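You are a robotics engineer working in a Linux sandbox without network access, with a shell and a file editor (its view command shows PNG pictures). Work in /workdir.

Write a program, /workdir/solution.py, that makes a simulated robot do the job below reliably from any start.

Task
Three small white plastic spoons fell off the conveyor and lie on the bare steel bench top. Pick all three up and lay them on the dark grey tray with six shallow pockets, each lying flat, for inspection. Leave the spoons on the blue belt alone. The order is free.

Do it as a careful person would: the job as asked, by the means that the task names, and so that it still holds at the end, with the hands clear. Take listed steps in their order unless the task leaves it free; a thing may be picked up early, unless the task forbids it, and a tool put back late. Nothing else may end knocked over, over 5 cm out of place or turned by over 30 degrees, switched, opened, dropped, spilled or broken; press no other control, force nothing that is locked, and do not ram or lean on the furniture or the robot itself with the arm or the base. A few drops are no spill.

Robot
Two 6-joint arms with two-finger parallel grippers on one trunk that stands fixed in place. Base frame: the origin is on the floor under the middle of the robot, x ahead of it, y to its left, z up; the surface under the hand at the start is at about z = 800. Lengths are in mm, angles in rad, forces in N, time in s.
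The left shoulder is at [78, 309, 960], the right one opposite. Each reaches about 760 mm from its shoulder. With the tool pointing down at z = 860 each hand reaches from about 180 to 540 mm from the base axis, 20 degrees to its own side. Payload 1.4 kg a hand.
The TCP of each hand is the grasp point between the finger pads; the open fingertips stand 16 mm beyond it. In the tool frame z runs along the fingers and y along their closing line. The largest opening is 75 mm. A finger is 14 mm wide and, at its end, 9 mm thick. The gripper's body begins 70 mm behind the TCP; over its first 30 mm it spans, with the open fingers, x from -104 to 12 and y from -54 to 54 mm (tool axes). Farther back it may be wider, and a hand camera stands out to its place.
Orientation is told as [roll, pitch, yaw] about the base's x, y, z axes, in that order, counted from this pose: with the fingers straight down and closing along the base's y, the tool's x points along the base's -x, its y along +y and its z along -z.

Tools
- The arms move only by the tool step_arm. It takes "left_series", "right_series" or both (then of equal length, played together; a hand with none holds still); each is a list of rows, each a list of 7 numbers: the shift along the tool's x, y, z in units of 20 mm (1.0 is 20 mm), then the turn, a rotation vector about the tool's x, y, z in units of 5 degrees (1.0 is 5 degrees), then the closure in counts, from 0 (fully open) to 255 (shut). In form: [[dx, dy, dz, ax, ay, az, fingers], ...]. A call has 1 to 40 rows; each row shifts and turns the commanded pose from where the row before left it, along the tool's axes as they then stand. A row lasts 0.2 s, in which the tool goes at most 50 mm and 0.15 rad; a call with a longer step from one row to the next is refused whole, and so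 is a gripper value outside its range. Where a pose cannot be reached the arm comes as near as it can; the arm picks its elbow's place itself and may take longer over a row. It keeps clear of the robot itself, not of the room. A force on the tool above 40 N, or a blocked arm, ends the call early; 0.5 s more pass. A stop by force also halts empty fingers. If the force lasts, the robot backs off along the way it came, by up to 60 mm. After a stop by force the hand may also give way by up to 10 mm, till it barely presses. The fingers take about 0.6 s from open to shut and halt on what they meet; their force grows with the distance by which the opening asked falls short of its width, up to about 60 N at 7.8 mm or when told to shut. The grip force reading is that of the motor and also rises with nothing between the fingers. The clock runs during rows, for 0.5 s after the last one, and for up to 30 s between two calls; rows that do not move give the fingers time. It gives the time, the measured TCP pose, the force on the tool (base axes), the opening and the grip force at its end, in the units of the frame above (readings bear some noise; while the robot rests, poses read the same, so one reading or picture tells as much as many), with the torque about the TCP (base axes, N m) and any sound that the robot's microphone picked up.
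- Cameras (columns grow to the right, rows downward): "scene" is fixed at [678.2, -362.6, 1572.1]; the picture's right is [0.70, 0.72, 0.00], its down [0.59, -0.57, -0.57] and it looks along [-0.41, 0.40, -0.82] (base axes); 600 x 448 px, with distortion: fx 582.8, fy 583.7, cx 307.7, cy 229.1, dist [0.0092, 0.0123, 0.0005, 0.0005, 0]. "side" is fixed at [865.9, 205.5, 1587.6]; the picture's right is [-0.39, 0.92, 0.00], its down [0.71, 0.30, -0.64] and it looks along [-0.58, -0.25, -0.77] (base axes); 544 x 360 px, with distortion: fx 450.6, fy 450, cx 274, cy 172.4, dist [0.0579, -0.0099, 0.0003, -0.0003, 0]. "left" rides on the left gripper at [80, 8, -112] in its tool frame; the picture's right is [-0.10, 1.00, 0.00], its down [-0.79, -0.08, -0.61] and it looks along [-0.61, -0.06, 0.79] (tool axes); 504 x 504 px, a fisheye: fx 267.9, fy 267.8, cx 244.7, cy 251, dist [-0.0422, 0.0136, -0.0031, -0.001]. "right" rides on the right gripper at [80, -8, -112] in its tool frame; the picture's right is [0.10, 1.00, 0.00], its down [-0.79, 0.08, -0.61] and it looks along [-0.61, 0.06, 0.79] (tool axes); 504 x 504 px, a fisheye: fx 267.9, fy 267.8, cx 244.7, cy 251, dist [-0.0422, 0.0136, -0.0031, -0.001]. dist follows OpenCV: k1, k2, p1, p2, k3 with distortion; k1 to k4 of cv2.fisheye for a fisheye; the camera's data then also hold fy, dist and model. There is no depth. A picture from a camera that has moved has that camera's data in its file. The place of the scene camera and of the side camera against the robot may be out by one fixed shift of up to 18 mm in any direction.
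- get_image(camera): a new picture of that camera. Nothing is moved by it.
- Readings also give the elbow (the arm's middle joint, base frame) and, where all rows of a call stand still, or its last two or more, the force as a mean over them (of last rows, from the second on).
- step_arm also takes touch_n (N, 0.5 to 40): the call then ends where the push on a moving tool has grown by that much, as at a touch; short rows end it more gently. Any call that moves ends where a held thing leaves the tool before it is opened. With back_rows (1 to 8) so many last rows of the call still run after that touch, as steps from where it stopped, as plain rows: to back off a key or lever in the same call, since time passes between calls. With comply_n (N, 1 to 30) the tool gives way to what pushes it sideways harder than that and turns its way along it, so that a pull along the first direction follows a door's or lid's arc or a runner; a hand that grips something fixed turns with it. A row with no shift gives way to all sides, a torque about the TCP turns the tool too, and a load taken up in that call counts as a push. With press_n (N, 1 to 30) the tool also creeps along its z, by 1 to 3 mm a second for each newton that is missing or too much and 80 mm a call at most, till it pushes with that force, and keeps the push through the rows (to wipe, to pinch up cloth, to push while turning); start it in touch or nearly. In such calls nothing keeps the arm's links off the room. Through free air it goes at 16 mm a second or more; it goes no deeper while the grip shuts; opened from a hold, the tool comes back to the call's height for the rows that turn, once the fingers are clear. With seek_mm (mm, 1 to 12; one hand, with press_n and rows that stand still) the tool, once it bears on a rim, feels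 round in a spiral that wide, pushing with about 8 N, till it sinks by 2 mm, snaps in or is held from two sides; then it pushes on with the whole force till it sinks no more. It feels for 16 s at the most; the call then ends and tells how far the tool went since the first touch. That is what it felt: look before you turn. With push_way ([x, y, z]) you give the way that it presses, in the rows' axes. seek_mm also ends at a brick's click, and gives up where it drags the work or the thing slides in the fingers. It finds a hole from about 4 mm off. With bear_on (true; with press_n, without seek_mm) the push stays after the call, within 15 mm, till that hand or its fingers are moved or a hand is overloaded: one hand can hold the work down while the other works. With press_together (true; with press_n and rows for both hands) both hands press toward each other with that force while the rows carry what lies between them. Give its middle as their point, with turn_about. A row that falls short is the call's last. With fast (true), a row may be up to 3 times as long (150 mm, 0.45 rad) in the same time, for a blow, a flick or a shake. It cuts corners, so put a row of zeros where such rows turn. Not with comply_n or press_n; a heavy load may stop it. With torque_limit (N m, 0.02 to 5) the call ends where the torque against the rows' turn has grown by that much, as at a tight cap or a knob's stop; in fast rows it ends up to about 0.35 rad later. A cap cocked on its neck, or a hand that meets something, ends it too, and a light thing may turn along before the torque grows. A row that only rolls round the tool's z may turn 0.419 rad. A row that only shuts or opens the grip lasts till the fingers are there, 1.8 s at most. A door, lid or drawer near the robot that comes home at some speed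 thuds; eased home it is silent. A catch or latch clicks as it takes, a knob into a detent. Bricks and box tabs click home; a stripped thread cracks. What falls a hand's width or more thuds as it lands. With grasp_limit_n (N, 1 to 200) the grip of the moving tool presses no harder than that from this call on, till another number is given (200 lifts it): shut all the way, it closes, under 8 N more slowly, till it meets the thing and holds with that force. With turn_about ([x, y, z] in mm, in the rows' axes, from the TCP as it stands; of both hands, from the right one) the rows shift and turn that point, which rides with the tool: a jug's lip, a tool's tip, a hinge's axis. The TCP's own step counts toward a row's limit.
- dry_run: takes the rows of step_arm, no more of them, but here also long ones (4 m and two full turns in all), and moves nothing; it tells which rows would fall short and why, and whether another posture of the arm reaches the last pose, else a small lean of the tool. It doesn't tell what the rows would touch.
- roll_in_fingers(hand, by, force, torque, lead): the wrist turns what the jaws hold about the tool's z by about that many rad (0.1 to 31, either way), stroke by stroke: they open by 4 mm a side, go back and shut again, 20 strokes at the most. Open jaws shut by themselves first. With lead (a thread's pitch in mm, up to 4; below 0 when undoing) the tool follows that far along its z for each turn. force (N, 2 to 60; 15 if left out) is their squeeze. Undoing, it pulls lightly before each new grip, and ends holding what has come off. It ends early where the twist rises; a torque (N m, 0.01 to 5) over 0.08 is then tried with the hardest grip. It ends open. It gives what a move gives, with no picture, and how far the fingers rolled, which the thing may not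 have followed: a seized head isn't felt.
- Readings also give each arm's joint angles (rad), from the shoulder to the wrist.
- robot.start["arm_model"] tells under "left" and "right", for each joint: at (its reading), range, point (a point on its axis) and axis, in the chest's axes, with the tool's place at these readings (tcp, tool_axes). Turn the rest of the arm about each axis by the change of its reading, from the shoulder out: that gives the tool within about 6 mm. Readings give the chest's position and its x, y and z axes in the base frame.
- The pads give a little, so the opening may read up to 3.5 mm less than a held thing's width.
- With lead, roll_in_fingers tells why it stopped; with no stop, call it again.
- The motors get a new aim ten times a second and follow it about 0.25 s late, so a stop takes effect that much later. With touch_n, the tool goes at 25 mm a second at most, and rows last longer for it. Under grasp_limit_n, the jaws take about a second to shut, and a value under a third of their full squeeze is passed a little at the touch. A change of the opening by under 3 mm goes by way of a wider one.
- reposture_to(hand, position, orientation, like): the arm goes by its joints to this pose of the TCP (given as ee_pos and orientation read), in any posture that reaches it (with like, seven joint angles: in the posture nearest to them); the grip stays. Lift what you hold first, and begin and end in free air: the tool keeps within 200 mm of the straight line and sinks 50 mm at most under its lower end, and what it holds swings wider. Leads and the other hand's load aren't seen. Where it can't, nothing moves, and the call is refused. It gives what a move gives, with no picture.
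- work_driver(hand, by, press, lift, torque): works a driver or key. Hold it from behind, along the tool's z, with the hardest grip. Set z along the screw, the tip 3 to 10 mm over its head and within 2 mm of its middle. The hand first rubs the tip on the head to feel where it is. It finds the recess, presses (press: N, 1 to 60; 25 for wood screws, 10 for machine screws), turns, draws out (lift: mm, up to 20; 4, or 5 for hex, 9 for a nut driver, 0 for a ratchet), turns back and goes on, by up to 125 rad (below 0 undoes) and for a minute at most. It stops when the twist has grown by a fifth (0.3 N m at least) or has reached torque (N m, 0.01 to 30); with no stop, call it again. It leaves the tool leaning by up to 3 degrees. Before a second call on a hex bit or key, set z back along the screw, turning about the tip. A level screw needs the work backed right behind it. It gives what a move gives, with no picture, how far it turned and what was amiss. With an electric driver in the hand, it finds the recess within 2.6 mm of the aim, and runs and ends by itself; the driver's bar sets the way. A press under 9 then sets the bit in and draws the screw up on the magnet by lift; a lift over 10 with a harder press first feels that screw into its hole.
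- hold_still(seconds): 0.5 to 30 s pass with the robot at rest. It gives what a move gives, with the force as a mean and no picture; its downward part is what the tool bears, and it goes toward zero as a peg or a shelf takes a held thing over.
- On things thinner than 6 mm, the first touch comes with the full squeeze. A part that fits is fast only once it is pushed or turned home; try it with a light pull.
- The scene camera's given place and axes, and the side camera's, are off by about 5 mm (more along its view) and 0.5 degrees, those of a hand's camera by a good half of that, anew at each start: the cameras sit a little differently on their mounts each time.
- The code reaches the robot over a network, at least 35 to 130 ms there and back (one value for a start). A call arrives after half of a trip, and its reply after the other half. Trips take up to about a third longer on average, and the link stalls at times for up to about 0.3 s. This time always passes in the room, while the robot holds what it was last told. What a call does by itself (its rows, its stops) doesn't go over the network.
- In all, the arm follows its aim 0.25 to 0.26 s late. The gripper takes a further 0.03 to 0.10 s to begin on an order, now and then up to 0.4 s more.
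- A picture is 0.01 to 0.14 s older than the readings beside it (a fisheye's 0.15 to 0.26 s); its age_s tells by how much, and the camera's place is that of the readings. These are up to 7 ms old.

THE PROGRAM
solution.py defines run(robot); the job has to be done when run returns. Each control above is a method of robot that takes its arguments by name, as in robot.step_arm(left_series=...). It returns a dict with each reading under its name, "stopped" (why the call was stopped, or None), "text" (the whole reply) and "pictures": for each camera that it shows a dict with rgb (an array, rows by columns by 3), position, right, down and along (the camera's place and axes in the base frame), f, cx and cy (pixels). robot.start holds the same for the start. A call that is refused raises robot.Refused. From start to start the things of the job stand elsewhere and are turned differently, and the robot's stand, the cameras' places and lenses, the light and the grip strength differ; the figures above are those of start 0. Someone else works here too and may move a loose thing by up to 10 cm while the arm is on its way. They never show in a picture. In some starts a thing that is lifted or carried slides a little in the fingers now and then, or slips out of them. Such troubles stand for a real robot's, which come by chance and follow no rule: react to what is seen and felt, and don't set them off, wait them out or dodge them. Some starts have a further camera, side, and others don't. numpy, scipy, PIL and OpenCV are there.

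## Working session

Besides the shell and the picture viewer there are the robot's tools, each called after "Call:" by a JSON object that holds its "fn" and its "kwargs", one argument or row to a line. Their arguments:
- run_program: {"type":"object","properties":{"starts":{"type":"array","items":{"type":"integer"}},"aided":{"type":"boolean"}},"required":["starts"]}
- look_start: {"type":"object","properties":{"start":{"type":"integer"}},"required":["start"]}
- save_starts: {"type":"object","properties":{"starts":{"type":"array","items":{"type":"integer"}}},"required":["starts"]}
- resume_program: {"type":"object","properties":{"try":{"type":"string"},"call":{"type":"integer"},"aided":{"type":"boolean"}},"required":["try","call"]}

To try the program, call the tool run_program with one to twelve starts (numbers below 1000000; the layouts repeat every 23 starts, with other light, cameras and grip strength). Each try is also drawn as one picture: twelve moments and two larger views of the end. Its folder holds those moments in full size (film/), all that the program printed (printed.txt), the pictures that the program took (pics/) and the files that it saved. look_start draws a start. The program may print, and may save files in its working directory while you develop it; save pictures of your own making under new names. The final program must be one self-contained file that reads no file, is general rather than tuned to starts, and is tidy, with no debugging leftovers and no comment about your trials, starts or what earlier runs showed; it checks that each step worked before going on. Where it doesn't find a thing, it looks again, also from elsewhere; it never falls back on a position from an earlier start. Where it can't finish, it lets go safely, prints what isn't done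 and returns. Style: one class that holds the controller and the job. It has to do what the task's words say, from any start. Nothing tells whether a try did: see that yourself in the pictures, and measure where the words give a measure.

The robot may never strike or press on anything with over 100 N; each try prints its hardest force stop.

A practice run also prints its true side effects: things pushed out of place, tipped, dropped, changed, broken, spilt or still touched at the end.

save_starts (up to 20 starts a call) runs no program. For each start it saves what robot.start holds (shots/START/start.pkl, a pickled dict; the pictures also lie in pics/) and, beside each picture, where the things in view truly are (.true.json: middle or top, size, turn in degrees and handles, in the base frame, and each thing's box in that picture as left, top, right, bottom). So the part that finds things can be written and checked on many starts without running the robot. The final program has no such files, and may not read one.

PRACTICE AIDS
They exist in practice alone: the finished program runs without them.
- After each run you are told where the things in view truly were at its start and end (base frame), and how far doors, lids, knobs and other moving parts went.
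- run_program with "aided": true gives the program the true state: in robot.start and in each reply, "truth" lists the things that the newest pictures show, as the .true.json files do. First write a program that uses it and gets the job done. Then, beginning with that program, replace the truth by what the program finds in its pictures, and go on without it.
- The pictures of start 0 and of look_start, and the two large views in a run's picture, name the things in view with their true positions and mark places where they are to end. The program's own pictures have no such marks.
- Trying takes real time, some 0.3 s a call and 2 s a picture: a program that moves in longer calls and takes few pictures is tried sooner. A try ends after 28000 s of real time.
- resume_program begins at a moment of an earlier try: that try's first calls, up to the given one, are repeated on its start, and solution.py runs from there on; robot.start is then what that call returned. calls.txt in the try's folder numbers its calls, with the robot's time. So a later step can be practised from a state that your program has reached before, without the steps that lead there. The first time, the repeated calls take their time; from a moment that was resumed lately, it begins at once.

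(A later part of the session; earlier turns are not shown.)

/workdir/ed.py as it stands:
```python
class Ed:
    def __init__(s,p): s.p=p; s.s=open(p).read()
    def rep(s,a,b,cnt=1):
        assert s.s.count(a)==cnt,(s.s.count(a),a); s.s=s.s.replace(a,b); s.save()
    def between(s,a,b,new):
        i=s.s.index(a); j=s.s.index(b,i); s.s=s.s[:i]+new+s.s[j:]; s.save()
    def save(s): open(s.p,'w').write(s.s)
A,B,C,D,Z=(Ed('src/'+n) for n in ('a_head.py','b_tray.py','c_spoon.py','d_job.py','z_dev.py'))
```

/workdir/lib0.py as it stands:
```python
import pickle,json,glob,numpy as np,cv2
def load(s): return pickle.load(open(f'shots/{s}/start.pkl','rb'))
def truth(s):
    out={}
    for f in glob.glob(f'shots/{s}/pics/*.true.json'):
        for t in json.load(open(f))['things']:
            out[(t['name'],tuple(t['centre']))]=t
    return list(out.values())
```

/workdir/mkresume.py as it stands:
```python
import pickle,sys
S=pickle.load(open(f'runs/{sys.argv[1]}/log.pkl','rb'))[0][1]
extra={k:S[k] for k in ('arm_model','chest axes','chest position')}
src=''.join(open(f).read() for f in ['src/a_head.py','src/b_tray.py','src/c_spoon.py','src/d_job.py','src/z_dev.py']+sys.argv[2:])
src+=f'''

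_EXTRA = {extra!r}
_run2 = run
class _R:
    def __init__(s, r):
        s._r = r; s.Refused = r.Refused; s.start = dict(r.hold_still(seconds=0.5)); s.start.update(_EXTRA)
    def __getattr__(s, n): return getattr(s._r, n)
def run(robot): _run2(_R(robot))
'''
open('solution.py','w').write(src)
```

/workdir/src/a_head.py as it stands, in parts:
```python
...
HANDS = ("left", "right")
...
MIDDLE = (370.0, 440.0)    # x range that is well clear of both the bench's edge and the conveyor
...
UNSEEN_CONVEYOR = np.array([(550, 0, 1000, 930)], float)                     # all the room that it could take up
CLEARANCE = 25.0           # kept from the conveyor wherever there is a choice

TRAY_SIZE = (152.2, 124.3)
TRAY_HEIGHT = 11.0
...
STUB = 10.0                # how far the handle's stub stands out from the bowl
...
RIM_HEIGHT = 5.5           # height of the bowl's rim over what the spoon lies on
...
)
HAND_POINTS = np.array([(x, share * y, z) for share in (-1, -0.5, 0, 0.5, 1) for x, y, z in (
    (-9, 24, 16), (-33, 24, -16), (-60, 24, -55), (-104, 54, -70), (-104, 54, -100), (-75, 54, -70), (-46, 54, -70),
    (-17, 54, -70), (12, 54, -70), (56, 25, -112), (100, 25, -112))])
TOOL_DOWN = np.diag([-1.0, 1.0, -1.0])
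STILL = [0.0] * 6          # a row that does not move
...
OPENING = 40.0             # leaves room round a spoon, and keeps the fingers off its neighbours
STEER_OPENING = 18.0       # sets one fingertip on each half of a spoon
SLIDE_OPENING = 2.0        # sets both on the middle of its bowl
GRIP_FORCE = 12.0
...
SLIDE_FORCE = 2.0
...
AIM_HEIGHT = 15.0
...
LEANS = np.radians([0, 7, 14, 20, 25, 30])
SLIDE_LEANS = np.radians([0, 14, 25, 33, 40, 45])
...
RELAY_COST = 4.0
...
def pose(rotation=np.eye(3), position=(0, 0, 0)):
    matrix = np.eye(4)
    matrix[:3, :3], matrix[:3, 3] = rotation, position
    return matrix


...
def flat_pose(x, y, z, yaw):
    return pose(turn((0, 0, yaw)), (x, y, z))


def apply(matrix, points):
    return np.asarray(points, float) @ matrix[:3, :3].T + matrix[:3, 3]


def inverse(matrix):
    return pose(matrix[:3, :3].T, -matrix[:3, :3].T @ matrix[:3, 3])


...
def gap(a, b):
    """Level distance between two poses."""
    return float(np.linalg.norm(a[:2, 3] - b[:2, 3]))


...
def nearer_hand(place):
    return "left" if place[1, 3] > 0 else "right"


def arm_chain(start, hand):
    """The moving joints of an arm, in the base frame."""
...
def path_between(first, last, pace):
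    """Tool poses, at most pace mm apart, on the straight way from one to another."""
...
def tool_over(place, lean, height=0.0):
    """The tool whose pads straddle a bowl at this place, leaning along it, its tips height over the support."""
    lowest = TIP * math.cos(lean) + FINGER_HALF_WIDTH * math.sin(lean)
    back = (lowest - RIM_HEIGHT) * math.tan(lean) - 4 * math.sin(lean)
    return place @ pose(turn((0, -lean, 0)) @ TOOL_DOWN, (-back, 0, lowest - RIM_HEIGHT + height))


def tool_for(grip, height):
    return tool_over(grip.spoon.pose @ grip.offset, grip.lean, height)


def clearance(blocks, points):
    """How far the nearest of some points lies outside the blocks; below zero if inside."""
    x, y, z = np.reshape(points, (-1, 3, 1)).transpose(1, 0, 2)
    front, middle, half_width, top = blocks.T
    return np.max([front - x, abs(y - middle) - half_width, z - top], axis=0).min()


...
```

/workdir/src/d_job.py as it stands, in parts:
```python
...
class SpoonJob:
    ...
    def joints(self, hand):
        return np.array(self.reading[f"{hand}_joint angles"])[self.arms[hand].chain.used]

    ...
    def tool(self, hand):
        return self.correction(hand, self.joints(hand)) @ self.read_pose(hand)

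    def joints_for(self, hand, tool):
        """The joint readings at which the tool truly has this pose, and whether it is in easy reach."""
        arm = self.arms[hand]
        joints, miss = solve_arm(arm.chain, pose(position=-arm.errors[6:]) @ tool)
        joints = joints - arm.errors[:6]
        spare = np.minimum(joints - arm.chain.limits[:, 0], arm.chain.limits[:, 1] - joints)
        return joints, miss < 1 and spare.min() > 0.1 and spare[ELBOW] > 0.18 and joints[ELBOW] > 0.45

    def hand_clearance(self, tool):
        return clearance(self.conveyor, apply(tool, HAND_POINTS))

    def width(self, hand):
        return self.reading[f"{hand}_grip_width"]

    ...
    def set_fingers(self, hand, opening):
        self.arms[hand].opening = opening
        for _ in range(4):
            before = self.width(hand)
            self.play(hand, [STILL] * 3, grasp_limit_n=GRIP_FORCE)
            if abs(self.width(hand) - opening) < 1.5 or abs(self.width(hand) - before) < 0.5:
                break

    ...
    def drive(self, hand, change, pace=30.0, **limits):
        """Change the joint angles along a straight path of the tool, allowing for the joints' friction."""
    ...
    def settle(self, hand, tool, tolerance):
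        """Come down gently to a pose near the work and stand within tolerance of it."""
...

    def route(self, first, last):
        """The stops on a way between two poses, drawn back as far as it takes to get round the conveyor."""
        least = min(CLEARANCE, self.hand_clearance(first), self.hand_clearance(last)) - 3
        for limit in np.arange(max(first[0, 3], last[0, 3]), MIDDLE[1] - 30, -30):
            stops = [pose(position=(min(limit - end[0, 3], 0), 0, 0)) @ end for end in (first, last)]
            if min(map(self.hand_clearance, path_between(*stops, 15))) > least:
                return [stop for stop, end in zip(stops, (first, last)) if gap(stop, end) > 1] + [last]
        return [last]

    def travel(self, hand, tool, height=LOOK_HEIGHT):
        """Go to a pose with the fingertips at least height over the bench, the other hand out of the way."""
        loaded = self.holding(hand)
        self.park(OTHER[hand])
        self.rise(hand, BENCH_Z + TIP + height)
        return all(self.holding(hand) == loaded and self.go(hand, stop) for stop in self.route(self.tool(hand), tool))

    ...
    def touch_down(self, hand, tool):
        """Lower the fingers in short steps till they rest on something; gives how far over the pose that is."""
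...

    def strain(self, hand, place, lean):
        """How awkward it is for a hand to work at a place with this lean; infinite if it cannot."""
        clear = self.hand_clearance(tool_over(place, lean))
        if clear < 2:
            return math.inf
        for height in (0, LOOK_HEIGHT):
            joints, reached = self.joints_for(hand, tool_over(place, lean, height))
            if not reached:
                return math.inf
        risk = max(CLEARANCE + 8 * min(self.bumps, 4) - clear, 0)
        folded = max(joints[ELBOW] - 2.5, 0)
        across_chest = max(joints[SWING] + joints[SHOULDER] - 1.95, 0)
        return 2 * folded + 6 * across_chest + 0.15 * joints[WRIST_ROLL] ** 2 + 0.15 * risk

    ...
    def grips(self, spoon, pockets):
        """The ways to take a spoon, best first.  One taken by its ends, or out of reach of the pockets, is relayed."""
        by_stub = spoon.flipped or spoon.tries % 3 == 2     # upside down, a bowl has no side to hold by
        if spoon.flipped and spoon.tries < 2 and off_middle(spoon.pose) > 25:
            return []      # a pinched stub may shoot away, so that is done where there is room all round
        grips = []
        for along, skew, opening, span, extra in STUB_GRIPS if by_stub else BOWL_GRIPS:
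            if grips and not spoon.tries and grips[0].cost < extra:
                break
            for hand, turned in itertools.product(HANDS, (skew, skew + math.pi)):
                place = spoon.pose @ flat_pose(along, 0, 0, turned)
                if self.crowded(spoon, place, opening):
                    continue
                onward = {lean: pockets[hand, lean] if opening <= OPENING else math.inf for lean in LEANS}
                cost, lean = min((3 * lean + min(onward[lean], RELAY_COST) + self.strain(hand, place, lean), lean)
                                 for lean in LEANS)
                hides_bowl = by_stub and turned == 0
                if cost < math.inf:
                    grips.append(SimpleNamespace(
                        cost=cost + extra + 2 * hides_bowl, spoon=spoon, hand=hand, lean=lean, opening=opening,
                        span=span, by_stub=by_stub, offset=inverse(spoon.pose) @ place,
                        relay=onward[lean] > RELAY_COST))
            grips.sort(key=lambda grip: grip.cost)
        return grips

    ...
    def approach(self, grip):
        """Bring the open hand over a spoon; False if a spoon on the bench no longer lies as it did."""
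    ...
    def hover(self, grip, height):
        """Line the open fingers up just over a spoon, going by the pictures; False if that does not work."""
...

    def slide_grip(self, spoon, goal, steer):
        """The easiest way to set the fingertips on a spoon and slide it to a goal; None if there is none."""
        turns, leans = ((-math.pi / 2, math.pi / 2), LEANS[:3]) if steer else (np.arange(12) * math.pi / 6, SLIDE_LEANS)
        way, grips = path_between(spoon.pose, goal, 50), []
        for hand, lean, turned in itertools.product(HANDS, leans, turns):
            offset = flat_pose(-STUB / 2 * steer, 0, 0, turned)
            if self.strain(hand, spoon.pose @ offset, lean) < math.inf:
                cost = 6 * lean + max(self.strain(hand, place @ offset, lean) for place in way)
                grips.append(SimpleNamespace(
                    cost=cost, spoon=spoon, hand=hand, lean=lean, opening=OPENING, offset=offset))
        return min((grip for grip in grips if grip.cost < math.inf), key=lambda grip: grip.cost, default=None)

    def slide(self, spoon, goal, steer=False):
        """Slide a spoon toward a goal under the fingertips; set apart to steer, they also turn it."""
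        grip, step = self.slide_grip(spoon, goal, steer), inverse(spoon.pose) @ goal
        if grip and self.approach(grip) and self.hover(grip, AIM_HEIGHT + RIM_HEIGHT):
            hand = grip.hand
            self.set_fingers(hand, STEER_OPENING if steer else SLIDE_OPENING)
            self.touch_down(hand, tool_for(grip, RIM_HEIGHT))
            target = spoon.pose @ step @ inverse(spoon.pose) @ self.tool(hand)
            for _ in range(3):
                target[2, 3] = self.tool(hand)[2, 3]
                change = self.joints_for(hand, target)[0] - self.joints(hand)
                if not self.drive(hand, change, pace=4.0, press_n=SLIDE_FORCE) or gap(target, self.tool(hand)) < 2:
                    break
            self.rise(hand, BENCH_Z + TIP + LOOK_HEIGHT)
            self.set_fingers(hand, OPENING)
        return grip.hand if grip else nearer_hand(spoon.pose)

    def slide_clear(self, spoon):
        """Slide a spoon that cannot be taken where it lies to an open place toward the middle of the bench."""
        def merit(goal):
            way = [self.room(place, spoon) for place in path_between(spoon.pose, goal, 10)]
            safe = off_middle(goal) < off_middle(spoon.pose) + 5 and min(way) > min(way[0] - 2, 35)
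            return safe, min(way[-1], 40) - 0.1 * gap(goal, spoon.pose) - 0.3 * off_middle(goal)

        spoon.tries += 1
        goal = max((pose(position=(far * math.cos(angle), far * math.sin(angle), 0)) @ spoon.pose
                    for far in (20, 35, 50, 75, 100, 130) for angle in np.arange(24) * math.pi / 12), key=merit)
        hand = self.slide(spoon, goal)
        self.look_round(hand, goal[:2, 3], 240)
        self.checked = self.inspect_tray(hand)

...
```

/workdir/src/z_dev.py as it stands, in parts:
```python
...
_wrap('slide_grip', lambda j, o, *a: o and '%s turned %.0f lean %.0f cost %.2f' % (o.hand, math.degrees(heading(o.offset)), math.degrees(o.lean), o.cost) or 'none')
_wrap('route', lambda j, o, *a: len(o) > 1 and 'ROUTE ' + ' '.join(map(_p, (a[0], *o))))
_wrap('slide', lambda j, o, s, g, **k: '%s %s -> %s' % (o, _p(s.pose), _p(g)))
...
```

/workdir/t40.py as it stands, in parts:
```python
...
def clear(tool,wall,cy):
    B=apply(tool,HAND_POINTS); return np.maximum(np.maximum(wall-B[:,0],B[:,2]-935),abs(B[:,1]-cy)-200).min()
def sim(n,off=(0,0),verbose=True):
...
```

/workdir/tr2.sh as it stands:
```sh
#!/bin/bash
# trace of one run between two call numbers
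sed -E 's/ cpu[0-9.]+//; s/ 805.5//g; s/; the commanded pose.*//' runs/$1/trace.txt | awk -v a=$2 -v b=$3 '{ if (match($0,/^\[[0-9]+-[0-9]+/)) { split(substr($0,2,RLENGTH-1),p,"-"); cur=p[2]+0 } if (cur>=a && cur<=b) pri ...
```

```bash
cd /workdir && X=zzz ./tr2.sh 025_start114 44 58; X=zzz ./tr2.sh 025_start114 160 170;  ./tr2.sh 025_start66 137 228 | cut -c1-120; python tt.py 024_start66 024_start108 024_start114 | cut -c1-100 | head -90
```

```text
[44-44 t86] measure_tray right q0.97 n301 d231 (284.8 14.7 811.8 141) tilt [ 0.2 -0.1]
[41-44 t86] inspect_tray True laid  | (402.9 386.9 161)0.30/0 (452.3 130.7 -167)0.80/0 (530.3 408.5 149)0.32/0 (520.0 -141.1 -90)0.33/0F (172.8 -2.0 1
[44-44 t86] plan left (452.3 130.7 -167) turned 180 lean 0 open 40 cost 0.42
[48-48 t98] note_spoons (402.9 386.9 161)0.30/0 (450.0 131.1 -167)0.76/1 (530.3 408.5 149)0.32/0 (520.0 -141.1 -90)0.33/0F (172.8 -2.0 132)0.35/0 (220
[48-50 t102] settle [-0.7  0.2 -0.6] [0.4 0.1 0.1] deg F [0.7, 0.0, 1.7]
     match 0.21 (456.3 123.4 171) moved (-4.4 8.9 0.0 -22)
[44-52 t103] pick none
[56-56 t108] note_spoons (402.9 386.9 161)0.30/0 (450.0 131.1 -167)0.76/1 (530.3 408.5 149)0.32/0 (520.0 -141.1 -90)0.33/0F (172.8 -2.0 132)0.35/0 (22
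[56-56 t108] plan right (308.8 -257.7 147) turned 180 lean 0 open 40 cost 0.32
[160-160 t253] measure_tray right q0.97 n296 d231 (282.4 14.9 811.4 141) tilt [ 0.2 -0.1]
[155-160 t253] inspect_tray True laid [2] [5] | (402.9 386.9 161)0.30/0 (450.0 131.1 -167)0.76/1 (530.3 408.5 149)0.32/0 (520.0 -141.1 -90)0.33/0F (17
[160-160 t253] plan left (450.0 131.1 -167) turned 180 lean 0 open 40 cost 0.36
[164-164 t265] note_spoons (402.9 386.9 161)0.30/0 (530.3 408.5 149)0.32/0 (520.0 -141.1 -90)0.33/0F (172.8 -2.0 132)0.35/0 (382.4 79.9 -166)0.78/0 (1
[160-164 t265] pick none
[169-169 t272] note_spoons (402.9 386.9 161)0.30/0 (530.3 408.5 149)0.32/0 (520.0 -141.1 -90)0.33/0F (172.8 -2.0 132)0.35/0 (382.4 79.9 -166)0.78/0 (1
[169-169 t272] plan left (382.4 79.9 -166) turned 180 lean 0 open 40 cost 0.09
[137-137 t192] measure_tray right q1.00 n271 d228 (376.7 23.0 810.7 -3) tilt [0.  0.1]
[133-137 t192] inspect_tray True laid [3] [5] | (459.4 -28.2 -93)0.32/0F (463.0 60.8 88)0.31/0F (340.1 -288.2 146)0.66/0
[137-137 t192] plan right (340.1 -288.2 146) turned 180 lean 0 open 40 cost 0.11
[141-146 t208] settle [ 1.  -0.7  0.5] [0.1 0.2 0.1] deg F [1.9, 0.2, 0.9]
     match 0.81 (342.2 -291.0 147) moved (0.9 0.1 0.0 1)
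[148-154 t214] touch_down h 3.0 [ 0.2  0.9 -3.1] [0.2 2.4 0.2] deg F [-2.0, -0.1, 2.9]
     match 0.83 (341.0 -289.8 808.5 147) moved (1.7 -0.4 0.0 0)
[156-158 t220] set_fingers right 0 -> 24.9 f 13.3 at (341.2 -292.2 818.7 -34)
[137-158 t220] pick [ 1.9  0.  10.1]
     match 0.82 (405.4 22.6 840.2 -179) moved (-0.9 -0.2 0.0 3)
[163-163 t226] measure_tray right q0.97 n246 d157 (377.2 22.9 811.0 -3) tilt [ 0.  -0.3]
[163-170 t233] settle [-3.4 -2.5 -5.8] [-0.5  0.6 -0.1] deg F [-7.9, -6.1, -0.6]
     match 0.86 (412.0 24.0 828.4 177) moved (0.0 0.0 0.0 -1)
[172-172 t234] measure_tray right q0.98 n247 d144 (378.3 20.9 810.8 -3) tilt [ 0.1 -0.3]
[172-178 t241] settle [1.  0.9 0.1] [ 0.2 -0.5  0. ] deg F [-9.1, -7.8, -0.8]
     match 0.90 (408.9 19.5 824.3 177) moved (0.3 -0.0 -0.0 0)
[181-181 t243] measure_tray right q0.99 n243 d142 (378.0 20.7 810.6 -3) tilt [ 0.1 -0.2]
[181-187 t249] settle [ 0.4 -1.6  2.7] [ 0.1  0.  -0.1] deg F [6.3, 4.6, 2.1]
     match 0.90 (408.6 21.2 819.3 177) moved (0.2 -0.4 -0.0 -1)
[189-189 t250] measure_tray right q1.00 n245 d136 (376.7 22.9 811.0 -3) tilt [-0.  -0.2]
[189-195 t256] settle [ 0.7 -0.9  3.1] [ 0.  -0.1 -0.1] deg F [4.8, 4.0, 1.7]
     match 0.89 (407.2 21.7 819.3 178) moved (-0.3 0.5 0.0 1)
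[197-197 t257] measure_tray right q1.00 n242 d137 (376.7 22.6 811.0 -3) tilt [-0.  -0.3]
[197-203 t264] settle [0.5 1.2 3.3] [ 0.1 -0.4 -0.1] deg F [-1.5, -1.3, -0.7]
     match 0.90 (407.4 20.0 819.1 177) moved (0.0 -0.2 -0.0 0)
[205-205 t265] measure_tray right q0.99 n241 d137 (377.2 21.3 811.1 -3) tilt [ 0.1 -0.2]
[205-211 t271] settle [-0.1  0.3  3.1] [ 0.3 -0.3  0.1] deg F [-1.0, 0.2, 2.4]
     match 0.89 (408.3 19.6 819.5 177) moved (0.2 -0.2 -0.0 0)
[213-213 t272] measure_tray right q1.00 n242 d137 (377.8 21.2 811.2 -3) tilt [-0.  -0.2]
[213-219 t279] settle [2.  0.9 3. ] [ 0.5 -0.5 -0.4] deg F [-1.9, -2.3, -0.9]
     match 0.90 (407.1 18.4 819.7 177) moved (-0.3 0.2 0.0 0)
[221-221 t280] measure_tray right q1.00 n241 d137 (376.7 22.0 811.2 -3) tilt [-0. -0.]
[221-224 t284] settle [ 0.4  0.7 -0.6] [ 0.3 -0.4  0.2] deg F [-9.1, -8.8, -1.0]
     match 0.90 (408.1 19.9 824.0 178) moved (0.1 0.4 0.0 1)
[227-227 t286] measure_tray right q1.00 n245 d141 (377.3 21.1 810.9 -3) tilt [ 0.1 -0.1]
[227-228 t288] set_fingers right 40.0 -> 39.8 f 0.0 at (408.9 20.3 835.2 -6)
[158-228 t288] lay True
== runs/024_start66
[0-40 t47] survey (566 126 -157)0.58/0 (463 65 88)0.31/0F (340 -288 147)0.69/0 (475 -199 -22)0.76/0 
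[40-45 t82] laid   TRUE 
[45-45 t82] plan right (475 -199 -22) turned -0 lean 30 cost 1.70
[91-96 t141] laid [3]  TRUE 
[96-96 t141] plan left (566 126 -157) turned 180 lean 30 cost 1.69
[96-100 t153] pick none
[104-104 t159] plan right (340 -288 147) turned 180 lean 0 cost 0.27
[134-138 t204] laid [0] [3]  TRUE 
[138-138 t204] plan none
[138-138 t204] slide left (621 47 -134) -> (601 52 -134)
[138-143 t218] laid [0] [3]  TRUE 
[143-143 t218] plan none
[143-143 t218] slide left (621 47 -134) -> (601 52 -134)
[143-146 t227] laid [0] [3]  TRUE 
[146-146 t227] plan none
[146-146 t227] slide left (621 47 -134) -> (601 52 -134)
[146-149 t235] laid [0] [3]  TRUE 
[149-149 t235] plan none
[149-149 t235] slide left (621 47 -134) -> (601 52 -134)
[149-152 t245] laid [0] [3]  TRUE 
[152-152 t245] plan none
[152-152 t245] slide left (621 47 -134) -> (601 52 -134)
[152-155 t252] laid [0] [3]  TRUE 
[167-209 t335] survey (617 48 -135)0.76/5 (655 -72 -41)0.31/1F
[209-213 t368] laid [0] [3]  TRUE 
[213-213 t368] plan none
[213-213 t368] slide left (617 48 -135) -> (597 53 -135)
[213-217 t380] laid [0] [3]  TRUE 
[217-217 t380] plan none
[217-217 t380] slide left (617 48 -135) -> (597 53 -135)
[217-220 t389] laid [0] [3]  TRUE 
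[220-264 t446] survey (618 46 -133)0.76/7 (655 -72 -41)0.31/1F (658 417 179)0.36/0F
[264-267 t480] laid [0] [3]  TRUE 
[267-267 t480] plan none
[267-267 t480] slide left (618 46 -133) -> (598 52 -133)
[267-272 t494] laid [0] [3]  TRUE 
[272-272 t494] plan none
[272-272 t494] slide left (618 46 -133) -> (598 52 -133)
[272-276 t502] laid [0] [3]  TRUE 
[276-310 t552] survey (617 48 -136)0.86/9 (655 -72 -41)0.31/1F (658 417 179)0.36/1F
[310-313 t576] laid [0] [3]  TRUE 
[313-313 t576] plan none
[313-313 t576] slide left (617 48 -136) -> (598 53 -136)
[313-317 t588] laid [0] [3]  TRUE 
[317-317 t588] plan none
[317-317 t588] slide left (617 48 -136) -> (598 53 -136)
[317-320 t596] laid [0] [3]  TRUE 
[320-320 t596] plan none
[320-320 t596] slide left (658 417 179) -> (639 422 179)
[320-323 t602] laid [0] [3]  TRUE 
[323-323 t602] plan none
[323-323 t602] slide left (658 417 179) -> (639 422 179)
[323-326 t607] laid [0] [3]  TRUE 
[326-326 t607] plan none
[326-326 t607] slide left (658 417 179) -> (639 422 179)
[326-329 t614] laid [0] [3]  TRUE 
[329-329 t614] plan none
[329-329 t614] slide left (658 417 179) -> (639 422 179)
[329-332 t619] laid [0] [3]  TRUE 
[332-332 t619] plan none
[332-332 t619] slide left (658 417 179) -> (639 422 179)
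[332-335 t626] laid [0] [3]  TRUE 
[335-335 t626] plan none
[335-335 t626] slide left (658 417 179) -> (639 422 179)
[335-338 t631] laid [0] [3]  TRUE 
[338-338 t631] plan none
[338-338 t631] slide left (658 417 179) -> (639 422 179)
[338-341 t637] laid [0] [3]  TRUE 
Not done: 2 of 3 spoons lie on the tray, 2 of them flat in a pocket.
== runs/024_start108
[0-41 t54] survey (528 226 16)0.62/0 (333 -135 134)0.72/0 (428 -293 -114)0.71/0 (178 -4 127)0.33/0 (
[41-44 t88] laid   TRUE 
[44-44 t88] plan left (528 226 16) turned -0 lean 30 cost 1.85
   STOP 67 stopped in row 9 (left hand): the held thing left the tool
[66-67 t124] go FAILED left (462 -72 852 6) [ -20 -104    0.1] [ 0 -0 -3.1] deg
[76-79 t141] laid   TRUE 
[79-79 t141] plan right (509 43 26) turned -0 lean 30 cost 3.59 STUB
[79-134 t204] pick none
[138-138 t208] plan right (333 -135 134) turned 180 lean 0 cost 0.41
[173-177 t261] laid [0]  TRUE 
[177-177 t261] plan right (428 -293 -114) turned 180 lean 0 cost 0.31
[208-213 t308] laid [1] [0]  TRUE 
[213-213 t308] plan right (506 43 810 23) turned 0 lean 30 cost 3.60 STUB
   STOP 245 stopped in row 1 (right hand): the held thing left the tool
[213-247 t351] pick none
[252-252 t356] plan left (511 41 810 21) turned 0 lean 30 cost 3.95 STUB
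[252-256 t370] pick none
[260-260 t377] plan right (484 35 30) turned -0 lean 30 cost 3.59 STUB
   STOP 297 stopped in row 1 (right hand): the force on the tool passed its limit at 40 N (the readi
```

```bash
cd /workdir && python mkresume.py 024_start66 && sed -n '136,140p' runs/024_start66/calls.txt
```

```text
136 202.9 s step_arm
137 204.0 s hold_still
138 204.0 s get_image
139 212.5 s step_arm
140 215.5 s step_arm
```

Call:
{"fn": "resume_program", "kwargs": {
  "try": "024_start66",
  "call": 138,
  "aided": true
}}

```text
start 66: the program ran to its end; ended at 775 s after 312 calls; force stops 0; side effects: none; picture: runs/026_start66/film.png
truly, at the start (base frame, mm): plastic spoon middle [573.0, 139.0, 803.0], turned -156.0 degrees; sample tray middle [386.0, 27.0, 805.0], turned 179.0 degrees; plastic spoon middle [486.0, -189.0, 803.0], turned -20.0 degrees; plastic spoon middle [364.0, -284.0, 803.0], turned 148.0 degrees; tare key middle [562.0, 439.0, 836.0], slid to -0.0 (shut 0.0, open 2.0); sample cup middle [575.0, 332.0, 828.0], turned -90.0 degrees; bench scale middle [630.0, 482.0, 821.0], turned -90.0 degrees; catch tray middle [654.0, -171.0, 825.0], turned -90.0 degrees; batch card middle [580.0, 657.0, 801.0], turned -86.0 degrees; scrap cup middle [575.0, -485.0, 828.0], turned -90.0 degrees
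truly, at the end (base frame, mm): plastic spoon middle [627.0, 64.0, 803.0], turned -132.0 degrees; sample tray middle [386.0, 27.0, 805.0], turned 179.0 degrees; plastic spoon middle [426.0, -13.0, 808.0], turned -2.0 degrees; plastic spoon middle [348.0, -11.0, 808.0], turned 179.0 degrees; tare key middle [562.0, 439.0, 836.0], slid to -0.0 (shut 0.0, open 2.0); sample cup middle [575.0, 332.0, 828.0], turned -90.0 degrees; scrap cup middle [575.0, -485.0, 828.0], turned -90.0 degrees; start button middle [572.0, -605.0, 874.0], slid to -0.0 (shut 0.0, open 4.0); bench scale middle [630.0, 482.0, 821.0], turned -90.0 degrees
truly, parts that move: tare key slides from 0 (shut) to 2 (open) mm: -0 at the start, -0 to -0 on the way, -0 at the end; start button slides from 0 (shut) to 4 (open) mm: -0 at the start, -0 to -0 on the way, -0 at the end; encoder arm turns from 0 (shut) to 100 (open) degrees: -0 at the start, -0 to -0 on the way, -0 at the end; measuring wheel turns from 0 (shut) to 360 (open) degrees: -0 at the start, -0 to -0 on the way, -0 at the end; speed dial turns from 0 (shut) to 120 (open) degrees: 0 at the start, 0 to 0 on the way, 0 at the end; stop button slides from 0 (shut) to 4 (open) mm: -0 at the start, -0 to -0 on the way, -0 at the end; air shut-off valve turns from 0 (shut) to 90 (open) degrees: 90 at the start, 90 to 90 on the way, 90 at the end
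Not done: 2 of 3 spoons lie on the tray, 2 of them flat in a pocket.
```

```bash
cd /workdir && python tt.py 026_start66 | head -30; X=measure_tray W=170 ./tr2.sh 026_start66 40 70
```

```text
== runs/026_start66
[0-43 t256] survey [ 584. -184.] (620 49 -133)0.57/0 (462 44 -93)0.31/0F (173 -0 129)0.34/0
[43-46 t289] laid [0] [3]  TRUE 
[46-46 t289] plan none
[46-46 t289] slide_grip left turned 90 lean 45 cost 7.94
[48-48 t301] bumped BUMP [-19.0, 10.1, 3.7] [-0.59, -0.56, -0.33]
[48-48 t301] bumped BUMP [-19.0, 10.1, 3.7] [-0.59, -0.56, -0.33]
[48-48 t301] bumped BUMP [-19.0, 10.1, 3.7] [-0.59, -0.56, -0.33]
[47-48 t301] go FAILED left (614 54 871 -43) [18 -7 -2.3] [-1 -3  1.1] deg
[46-48 t301] slide left (620 49 -133) -> (507 114 -133)
[57-60 t316] laid [0] [3]  TRUE 
[60-60 t316] plan none
[60-60 t316] slide_grip left turned 90 lean 45 cost 9.22
[60-60 t316] route ROUTE (390 10 931 -42) (585 55 871 -43) (615 55 871 -43)
[63-63 t325] bumped BUMP [-29.8, 12.6, 6.3] [-0.78, -1.06, -0.54]
[63-63 t325] bumped BUMP [-29.8, 12.6, 6.3] [-0.78, -1.06, -0.54]
[63-63 t325] bumped BUMP [-29.8, 12.6, 6.3] [-0.78, -1.06, -0.54]
[61-63 t325] go FAILED left (615 55 871 -43) [23 -1  4. ] [-0 -5  2.1] deg
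[60-63 t325] slide left (620 49 -133) -> (508 114 -133)
[63-69 t332] go FAILED left (591 56 896 -45) [ -7   0 -10.7] [ 0  1 -0.3] deg
[73-76 t343] laid [0] [3]  TRUE 
[76-76 t343] plan none
[76-76 t343] slide_grip left turned 90 lean 45 cost 10.23
[76-76 t343] route ROUTE (394 9 932 -41) (584 54 871 -44) (614 54 871 -44)
[79-79 t350] bumped BUMP [-27.0, 11.1, 5.5] [-0.7, -1.04, -0.55]
[79-79 t350] bumped BUMP [-27.0, 11.1, 5.5] [-0.7, -1.04, -0.55]
[79-79 t350] bumped BUMP [-27.0, 11.1, 5.5] [-0.7, -1.04, -0.55]
[77-79 t350] go FAILED left (614 54 871 -44) [23 -2  2.9] [-1 -5  1.9] deg
[76-79 t350] slide left (620 49 -134) -> (507 114 -134)
[79-85 t357] go FAILED left (591 57 896 -46) [12 -1 23. ] [-1 -3  0.3] deg
[43-43 t256] note_spoons (616.7 48.5 -130)0.47/0
[43-43 t256] note_spoons (620.3 49.0 -133)0.57/0 (462.5 44.9 -93)0.31/0F
[43-43 t256] note_spoons (620.3 49.0 -133)0.57/0 (462.5 44.9 -93)0.31/0F
[43-43 t256] note_spoons (620.3 49.0 -133)0.57/0 (462.5 44.9 -93)0.31/0F
[43-43 t256] note_spoons (620.3 49.0 -133)0.57/0 (462.5 44.9 -93)0.31/0F
[43-43 t256] note_spoons (620.3 49.0 -133)0.57/0 (462.5 44.9 -93)0.31/0F
[43-43 t256] note_spoons (620.3 49.0 -133)0.57/0 (462.5 44.9 -93)0.31/0F (173.1 -0.4 129)0.34/0
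[0-43 t256] survey [ 584. -184.] (620.3 49.0 -133)0.57/0 (462.5 44.9 -93)0.31/0F (173.1 -0.4 129)0.34/0
     left [ 0.8 -0.2 -0.1 -1.2 -1.3  1. ] [-7.3  3.9 -0.1] mount [-0.7  0.2  3.9]
     right [-1.4  0.5  0.2  6.3 -0.5  2.9] [ 7.3 -3.9  0.6] mount [ 1.7  0.3 -0.2]
[43-46 t289] inspect_tray True laid [0] [3] | (620.3 49.0 -133)0.57/0 (462.5 44.9 -93)0.31/0F (173.1 -0.4 129)0.34/0
[46-46 t289] plan none
[46-46 t289] slide_grip left turned 90 lean 45 cost 7.94
[48-48 t301] bumped BUMP [-19.0, 10.1, 3.7] [-0.59, -0.56, -0.33]
[48-48 t301] bumped BUMP [-19.0, 10.1, 3.7] [-0.59, -0.56, -0.33]
[48-48 t301] bumped BUMP [-19.0, 10.1, 3.7] [-0.59, -0.56, -0.33]
[47-48 t301] go FAILED left (614.5 54.4 871.3 -43) [18.2 -7.6 -2.3] [-1.4 -3.6  1.1] deg
[46-48 t301] slide left (620.3 49.0 -133) -> (507.8 114.0 -133)
[57-57 t310] note_spoons (620.9 49.6 -133)0.57/1 (462.5 44.9 -93)0.31/0F (173.1 -0.4 129)0.34/0
[57-60 t316] inspect_tray True laid [0] [3] | (620.9 49.6 -133)0.57/1 (462.5 44.9 -93)0.31/0F (173.1 -0.4 129)0.34/0
[60-60 t316] plan none
[60-60 t316] slide_grip left turned 90 lean 45 cost 9.22
[60-60 t316] route ROUTE (390.4 10.5 931.2 -42) (585.0 55.0 871.3 -43) (615.0 55.0 871.3 -43)
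[63-63 t325] bumped BUMP [-29.8, 12.6, 6.3] [-0.78, -1.06, -0.54]
[63-63 t325] bumped BUMP [-29.8, 12.6, 6.3] [-0.78, -1.06, -0.54]
[63-63 t325] bumped BUMP [-29.8, 12.6, 6.3] [-0.78, -1.06, -0.54]
[61-63 t325] go FAILED left (615.0 55.0 871.3 -43) [23.8 -1.7  4. ] [-0.8 -5.5  2.1] deg
[60-63 t325] slide left (620.9 49.6 -133) -> (508.3 114.6 -133)
[63-69 t332] go FAILED left (591.3 56.7 896.0 -45) [ -7.1   0.5 -10.7] [ 0.9  1.9 -0.3] deg
```

```bash
cd /workdir && python - <<'E'
exec(open('dev.py').read())
L=pickle.load(open('runs/026_start66/log.pkl','rb'))
np.set_printoptions(precision=3,suppress=True,linewidth=200)
ch=arm_chain(L[0][1],'left'); print(ch.limits.T)
for t,o in L:
    if t=='drive' and o['n'] in (48,49,50,62,63,64,79): print(o['n'],'q',o['q']+o['got'],'short',o['change']-o['got'],o['t1'][:3,3])
E
ls runs/026_start66/film | head -20; grep -n . runs/026_start66/calls.txt | sed -n '184,190p'
```

```text
[[-2.583 -1.536  0.035 -1.536  0.035 -2.059]
 [ 3.019  2.059  3.054  1.536  3.107  2.059]]
48 q [ 0.347  0.918  1.042  0.532  1.312 -0.311] short [ 0.004  0.032 -0.014 -0.09   0.016  0.017] [596.325  61.976 873.612]
49 q [ 0.351  0.925  1.002  0.586  1.326 -0.311] short [-0.004 -0.022 -0.022  0.023 -0.012 -0.   ] [594.775  62.872 878.274]
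50 q [ 0.349  0.925  0.991  0.597  1.325 -0.312] short [-0.002 -0.022 -0.011  0.012 -0.011  0.001] [594.968  62.88  881.003]
62 q [ 0.347  0.93   1.038  0.545  1.286 -0.307] short [ 0.002  0.024 -0.019 -0.097  0.042  0.014] [591.118  58.048 867.304]
63 q [ 0.351  0.942  1.012  0.565  1.288 -0.307] short [-0.002  0.012  0.007 -0.117  0.04   0.014] [591.292  56.716 867.247]
64 q [ 0.358  0.939  1.     0.588  1.318 -0.307] short [-0.008 -0.013 -0.071  0.076 -0.029  0.001] [590.346  57.877 870.715]
79 q [ 0.347  0.953  0.984  0.595  1.278 -0.323] short [-0.001  0.006  0.026 -0.137  0.036  0.014] [591.014  57.096 868.363]
00_0s.png
01_23s.png
02_47s.png
03_108s.png
04_139s.png
05_178s.png
06_223s.png
07_304s.png
08_380s.png
09_498s.png
10_638s.png
11_775s.png
184:184 289.1 s hold_still
185:185 289.2 s get_image
186:186 296.8 s step_arm
187:187 300.8 s step_arm
188:188 302.0 s step_arm
189:189 303.0 s step_arm
190:190 303.9 s step_arm
```

View /workdir/runs/026_start66/film.png

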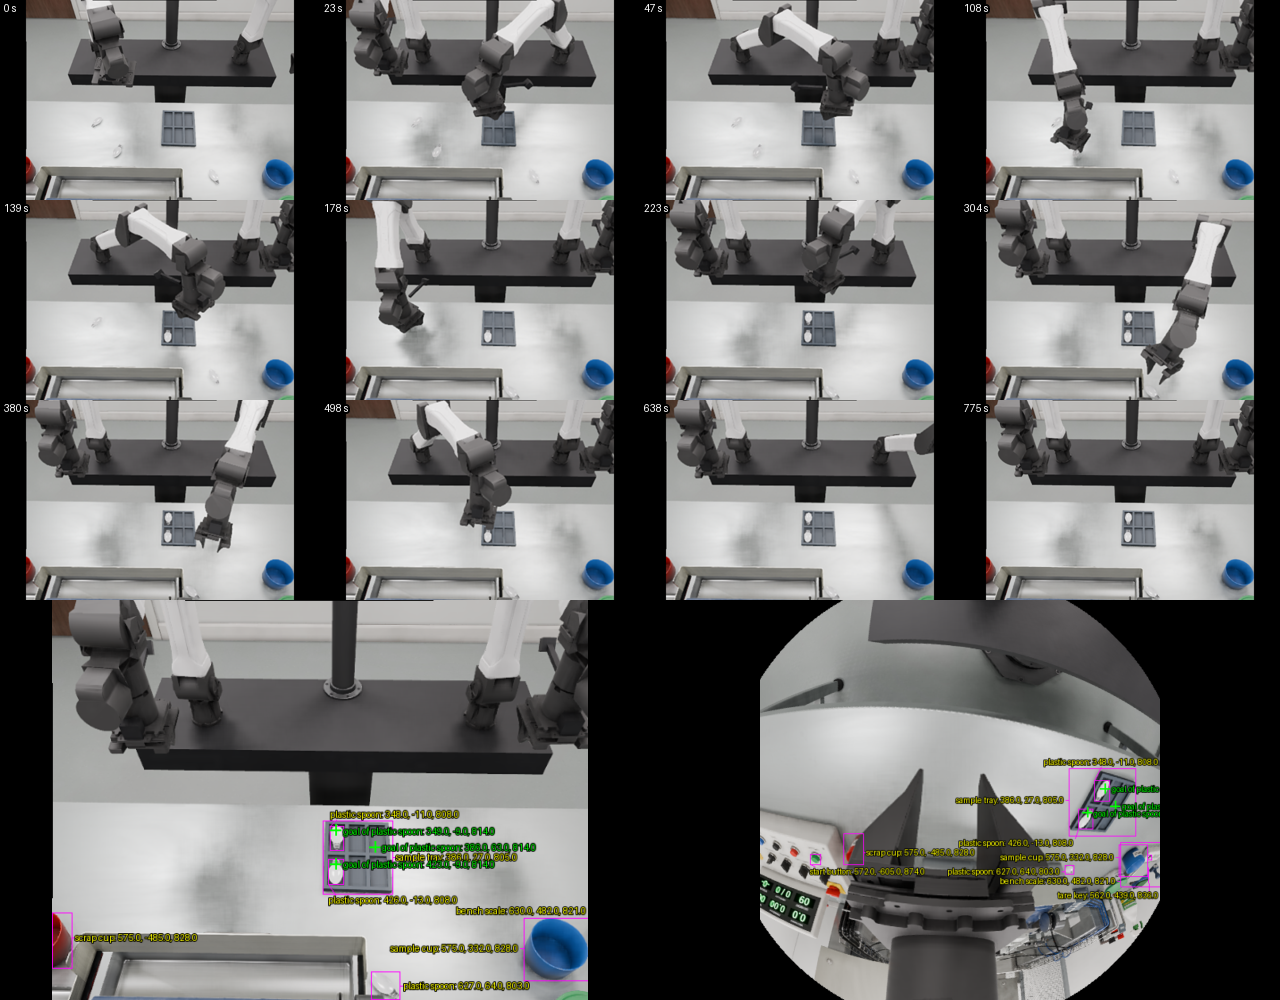

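```bash
cd /workdir && python - <<'E'
import glob,re,math,numpy as np
o=[]
for f in glob.glob('runs/02[2456]_*/trace.txt')+glob.glob('runs/01[45]_*/trace.txt'):
    cur=None
    for l in open(f):
        m=re.search(r'plan (\w+) \(([-\d.]+) ([-\d.]+) ([-\d.]+) [-\d]+\) turned (\S+) lean (\d+)',l)
        if m: cur=(math.hypot(float(m[2])-78,float(m[3])-(309 if m[1]=='left' else -309)),int(m[6]),float(m[4]))
        m=re.search(r'touch_down h ([-\d.]+)',l)
        if m and cur and cur[2]==805.5: o.append((*cur[:2],float(m[1]))); cur=None
o=np.array(o)
for a,b in ((0,300),(300,400),(400,460),(460,600)):
    k=o[(o[:,0]>a)&(o[:,0]<=b)]; print(a,b,len(k),'mean %.1f sd %.1f min %.1f max %.1f'%(k[:,2].mean(),k[:,2].std(),k[:,2].min(),k[:,2].max()))
print(o[o[:,1]>=20].round(0).tolist())
E
```

```text
0 300 38 mean 1.0 sd 1.2 min -1.9 max 3.4
300 400 62 mean 1.2 sd 1.2 min -2.0 max 3.9
400 460 23 mean 1.3 sd 1.4 min -1.2 max 4.4
460 600 15 mean 2.5 sd 1.4 min 0.1 max 5.1
[[406.0, 20.0, 1.0], [503.0, 30.0, 0.0], [392.0, 25.0, 1.0], [553.0, 25.0, 4.0], [395.0, 30.0, 1.0], [453.0, 30.0, 3.0], [417.0, 25.0, 1.0], [458.0, 30.0, -1.0], [458.0, 30.0, -1.0], [558.0, 30.0, 4.0], [532.0, 30.0, 3.0], [574.0, 30.0, 4.0], [504.0, 30.0, 2.0], [459.0, 30.0, -1.0], [247.0, 20.0, 2.0], [412.0, 30.0, 4.0], [521.0, 25.0, 3.0], [412.0, 20.0, 2.0], [394.0, 30.0, 2.0], [391.0, 25.0, 2.0], [415.0, 25.0, 1.0], [411.0, 30.0, 2.0], [522.0, 20.0, 3.0], [415.0, 25.0, 0.0]]
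```

```bash
cd /workdir && cat > e6.py <<'E'
from ed import *
A.between("HAND_POINTS = ","TOOL_DOWN =",'''# The outermost points of a finger, and of the gripper's body with its camera.
FINGER_POINTS = np.array([(-9, 4, 16), (8, 4, 16), (-33, 4, -16), (6, 9, -16), (-60, 4, -55), (6, 19, -38)], float)
BODY_POINTS = np.array([(x, 54, z) for x in (-104, -75, -46, -17, 12) for z in (-70, -100)] + [(100, 25, -112)], float)
''')
A.rep("SLIDE_OPENING = 2.0        # sets both on the middle of its bowl","SLIDE_OPENING = 12.0       # sets both on its bowl")
A.rep("CLEARANCE = 25.0           # kept from the conveyor wherever there is a choice\n","CLEARANCE = 25.0           # kept from the conveyor wherever there is a choice\nLEAST_CLEARANCE = 8.0\n")
D.rep('''    def hand_clearance(self, tool):
        return clearance(self.conveyor, apply(tool, HAND_POINTS))
''','''    def hand_clearance(self, tool, opening=OPENING):
        half = np.vstack([FINGER_POINTS + (0, opening / 2, 0), BODY_POINTS])
        return clearance(self.conveyor, apply(tool, [half * (1, share, 1) for share in (-1, -0.5, 0, 0.5, 1)]))
''')
D.between("    def route(","    def travel(",'''    def route(self, hand, tool):
        """The stops on the way to a pose, drawn back as far as it takes to get round the conveyor."""
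        def clear(place):
            return self.hand_clearance(place, self.width(hand))

        ends = self.tool(hand), tool
        least = min(CLEARANCE, *map(clear, ends)) - 3
        for limit in np.arange(max(end[0, 3] for end in ends), MIDDLE[1] - 30, -30):
            stops = [pose(position=(min(limit - end[0, 3], 0), 0, 0)) @ end for end in ends]
            if min(map(clear, path_between(*stops, 15))) > least:
                return [stop for stop, end in zip(stops, ends) if gap(stop, end) > 1] + [tool]
        return [tool]

''')
D.rep("self.route(self.tool(hand), tool))","self.route(hand, tool))")
D.rep("def strain(self, hand, place, lean):","def strain(self, hand, place, lean, opening=OPENING):")
D.rep('''        clear = self.hand_clearance(tool_over(place, lean))
        if clear < 2:
''','''        clear = self.hand_clearance(tool_over(place, lean), opening) - 3 * min(self.bumps, 4)
        if clear < LEAST_CLEARANCE:
''')
D.rep('''        risk = max(CLEARANCE + 8 * min(self.bumps, 4) - clear, 0)
''','''        risk = max(CLEARANCE - clear, 0)
''')
D.rep('''                cost, lean = min((3 * lean + min(onward[lean], RELAY_COST) + self.strain(hand, place, lean), lean)
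                                 for lean in LEANS)
''','''                cost, lean = min(
                    (3 * lean + min(onward[lean], RELAY_COST) + self.strain(hand, place, lean, opening), lean)
                    for lean in LEANS)
''')
D.between("    def slide_grip(self","    def slide_clear(",'''    def slide_grip(self, spoon, goal, steer):
        """The easiest way to set the fingertips on a spoon and slide it to a goal; None if there is none."""
        opening, leans, turns = SLIDE_OPENING, SLIDE_LEANS, np.arange(12) * math.pi / 6
        if steer:
            opening, leans, turns = OPENING, LEANS[:3], (-math.pi / 2, math.pi / 2)
        way, grips = path_between(spoon.pose, goal, 50), []
        for hand, lean, turned in itertools.product(HANDS, leans, turns):
            offset = flat_pose(-STUB / 2 * steer, 0, 0, turned)
            if self.strain(hand, spoon.pose @ offset, lean, opening) < math.inf:
                cost = 6 * lean + max(self.strain(hand, place @ offset, lean, opening) for place in way)
                grips.append(SimpleNamespace(
                    cost=cost, spoon=spoon, hand=hand, lean=lean, opening=opening, offset=offset))
        return min((grip for grip in grips if grip.cost < math.inf), key=lambda grip: grip.cost, default=None)

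    def slide(self, spoon, goal, steer=False):
        """Slide a spoon toward a goal under the fingertips; set apart to steer, they also turn it."""
        grip, step = self.slide_grip(spoon, goal, steer), inverse(spoon.pose) @ goal
        if grip is None:
            return nearer_hand(spoon.pose)
        hand, height = grip.hand, AIM_HEIGHT + RIM_HEIGHT
        if self.approach(grip) and (self.hover(grip, height) if steer else self.settle(hand, tool_for(grip, height), 2)):
            self.set_fingers(hand, STEER_OPENING if steer else SLIDE_OPENING)
            self.touch_down(hand, tool_for(grip, RIM_HEIGHT))
            target = spoon.pose @ step @ inverse(spoon.pose) @ self.tool(hand)
            for _ in range(3):
                target[2, 3] = self.tool(hand)[2, 3]
                change = self.joints_for(hand, target)[0] - self.joints(hand)
                if not self.drive(hand, change, pace=4.0, press_n=SLIDE_FORCE) or gap(target, self.tool(hand)) < 2:
                    break
        return hand

''')
Z.rep("' '.join(map(_p, (a[0], *o)))","' '.join(map(_p, (j.tool(a[0]), *o)))")
E
python e6.py && python mkresume.py 024_start66 && sed -i 's/B=apply(tool,HAND_POINTS)/h=np.vstack([FINGER_POINTS+(0,20,0),BODY_POINTS]); B=apply(tool,np.vstack([h,h*(1,-1,1)]))/' t40.py
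```

```text
(no output)
```

Call:
{"fn": "resume_program", "kwargs": {
  "try": "024_start66",
  "call": 138,
  "aided": true
}}

```text
start 66: the program ran to its end; ended at 857 s after 329 calls; force stops 0; side effects: none; picture: runs/027_start66/film.png
truly, at the start (base frame, mm): plastic spoon middle [573.0, 139.0, 803.0], turned -156.0 degrees; sample tray middle [386.0, 27.0, 805.0], turned 179.0 degrees; plastic spoon middle [486.0, -189.0, 803.0], turned -20.0 degrees; plastic spoon middle [364.0, -284.0, 803.0], turned 148.0 degrees; tare key middle [562.0, 439.0, 836.0], slid to -0.0 (shut 0.0, open 2.0); sample cup middle [575.0, 332.0, 828.0], turned -90.0 degrees; bench scale middle [630.0, 482.0, 821.0], turned -90.0 degrees; catch tray middle [654.0, -171.0, 825.0], turned -90.0 degrees; batch card middle [580.0, 657.0, 801.0], turned -86.0 degrees; scrap cup middle [575.0, -485.0, 828.0], turned -90.0 degrees
truly, at the end (base frame, mm): plastic spoon middle [627.0, 64.0, 803.0], turned -132.0 degrees; sample tray middle [386.0, 27.0, 805.0], turned 179.0 degrees; plastic spoon middle [426.0, -13.0, 808.0], turned -2.0 degrees; plastic spoon middle [348.0, -11.0, 808.0], turned 179.0 degrees; tare key middle [562.0, 439.0, 836.0], slid to -0.0 (shut 0.0, open 2.0); sample cup middle [575.0, 332.0, 828.0], turned -90.0 degrees; scrap cup middle [575.0, -485.0, 828.0], turned -90.0 degrees; start button middle [572.0, -605.0, 874.0], slid to -0.0 (shut 0.0, open 4.0); bench scale middle [630.0, 482.0, 821.0], turned -90.0 degrees
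truly, parts that move: tare key slides from 0 (shut) to 2 (open) mm: -0 at the start, -0 to -0 on the way, -0 at the end; measuring wheel turns from 0 (shut) to 360 (open) degrees: -0 at the start, -0 to -0 on the way, -0 at the end; encoder arm turns from 0 (shut) to 100 (open) degrees: -0 at the start, -0 to -0 on the way, -0 at the end; start button slides from 0 (shut) to 4 (open) mm: -0 at the start, -0 to -0 on the way, -0 at the end; speed dial turns from 0 (shut) to 120 (open) degrees: 0 at the start, 0 to 0 on the way, 0 at the end
Not done: 2 of 3 spoons lie on the tray, 2 of them flat in a pocket.
```

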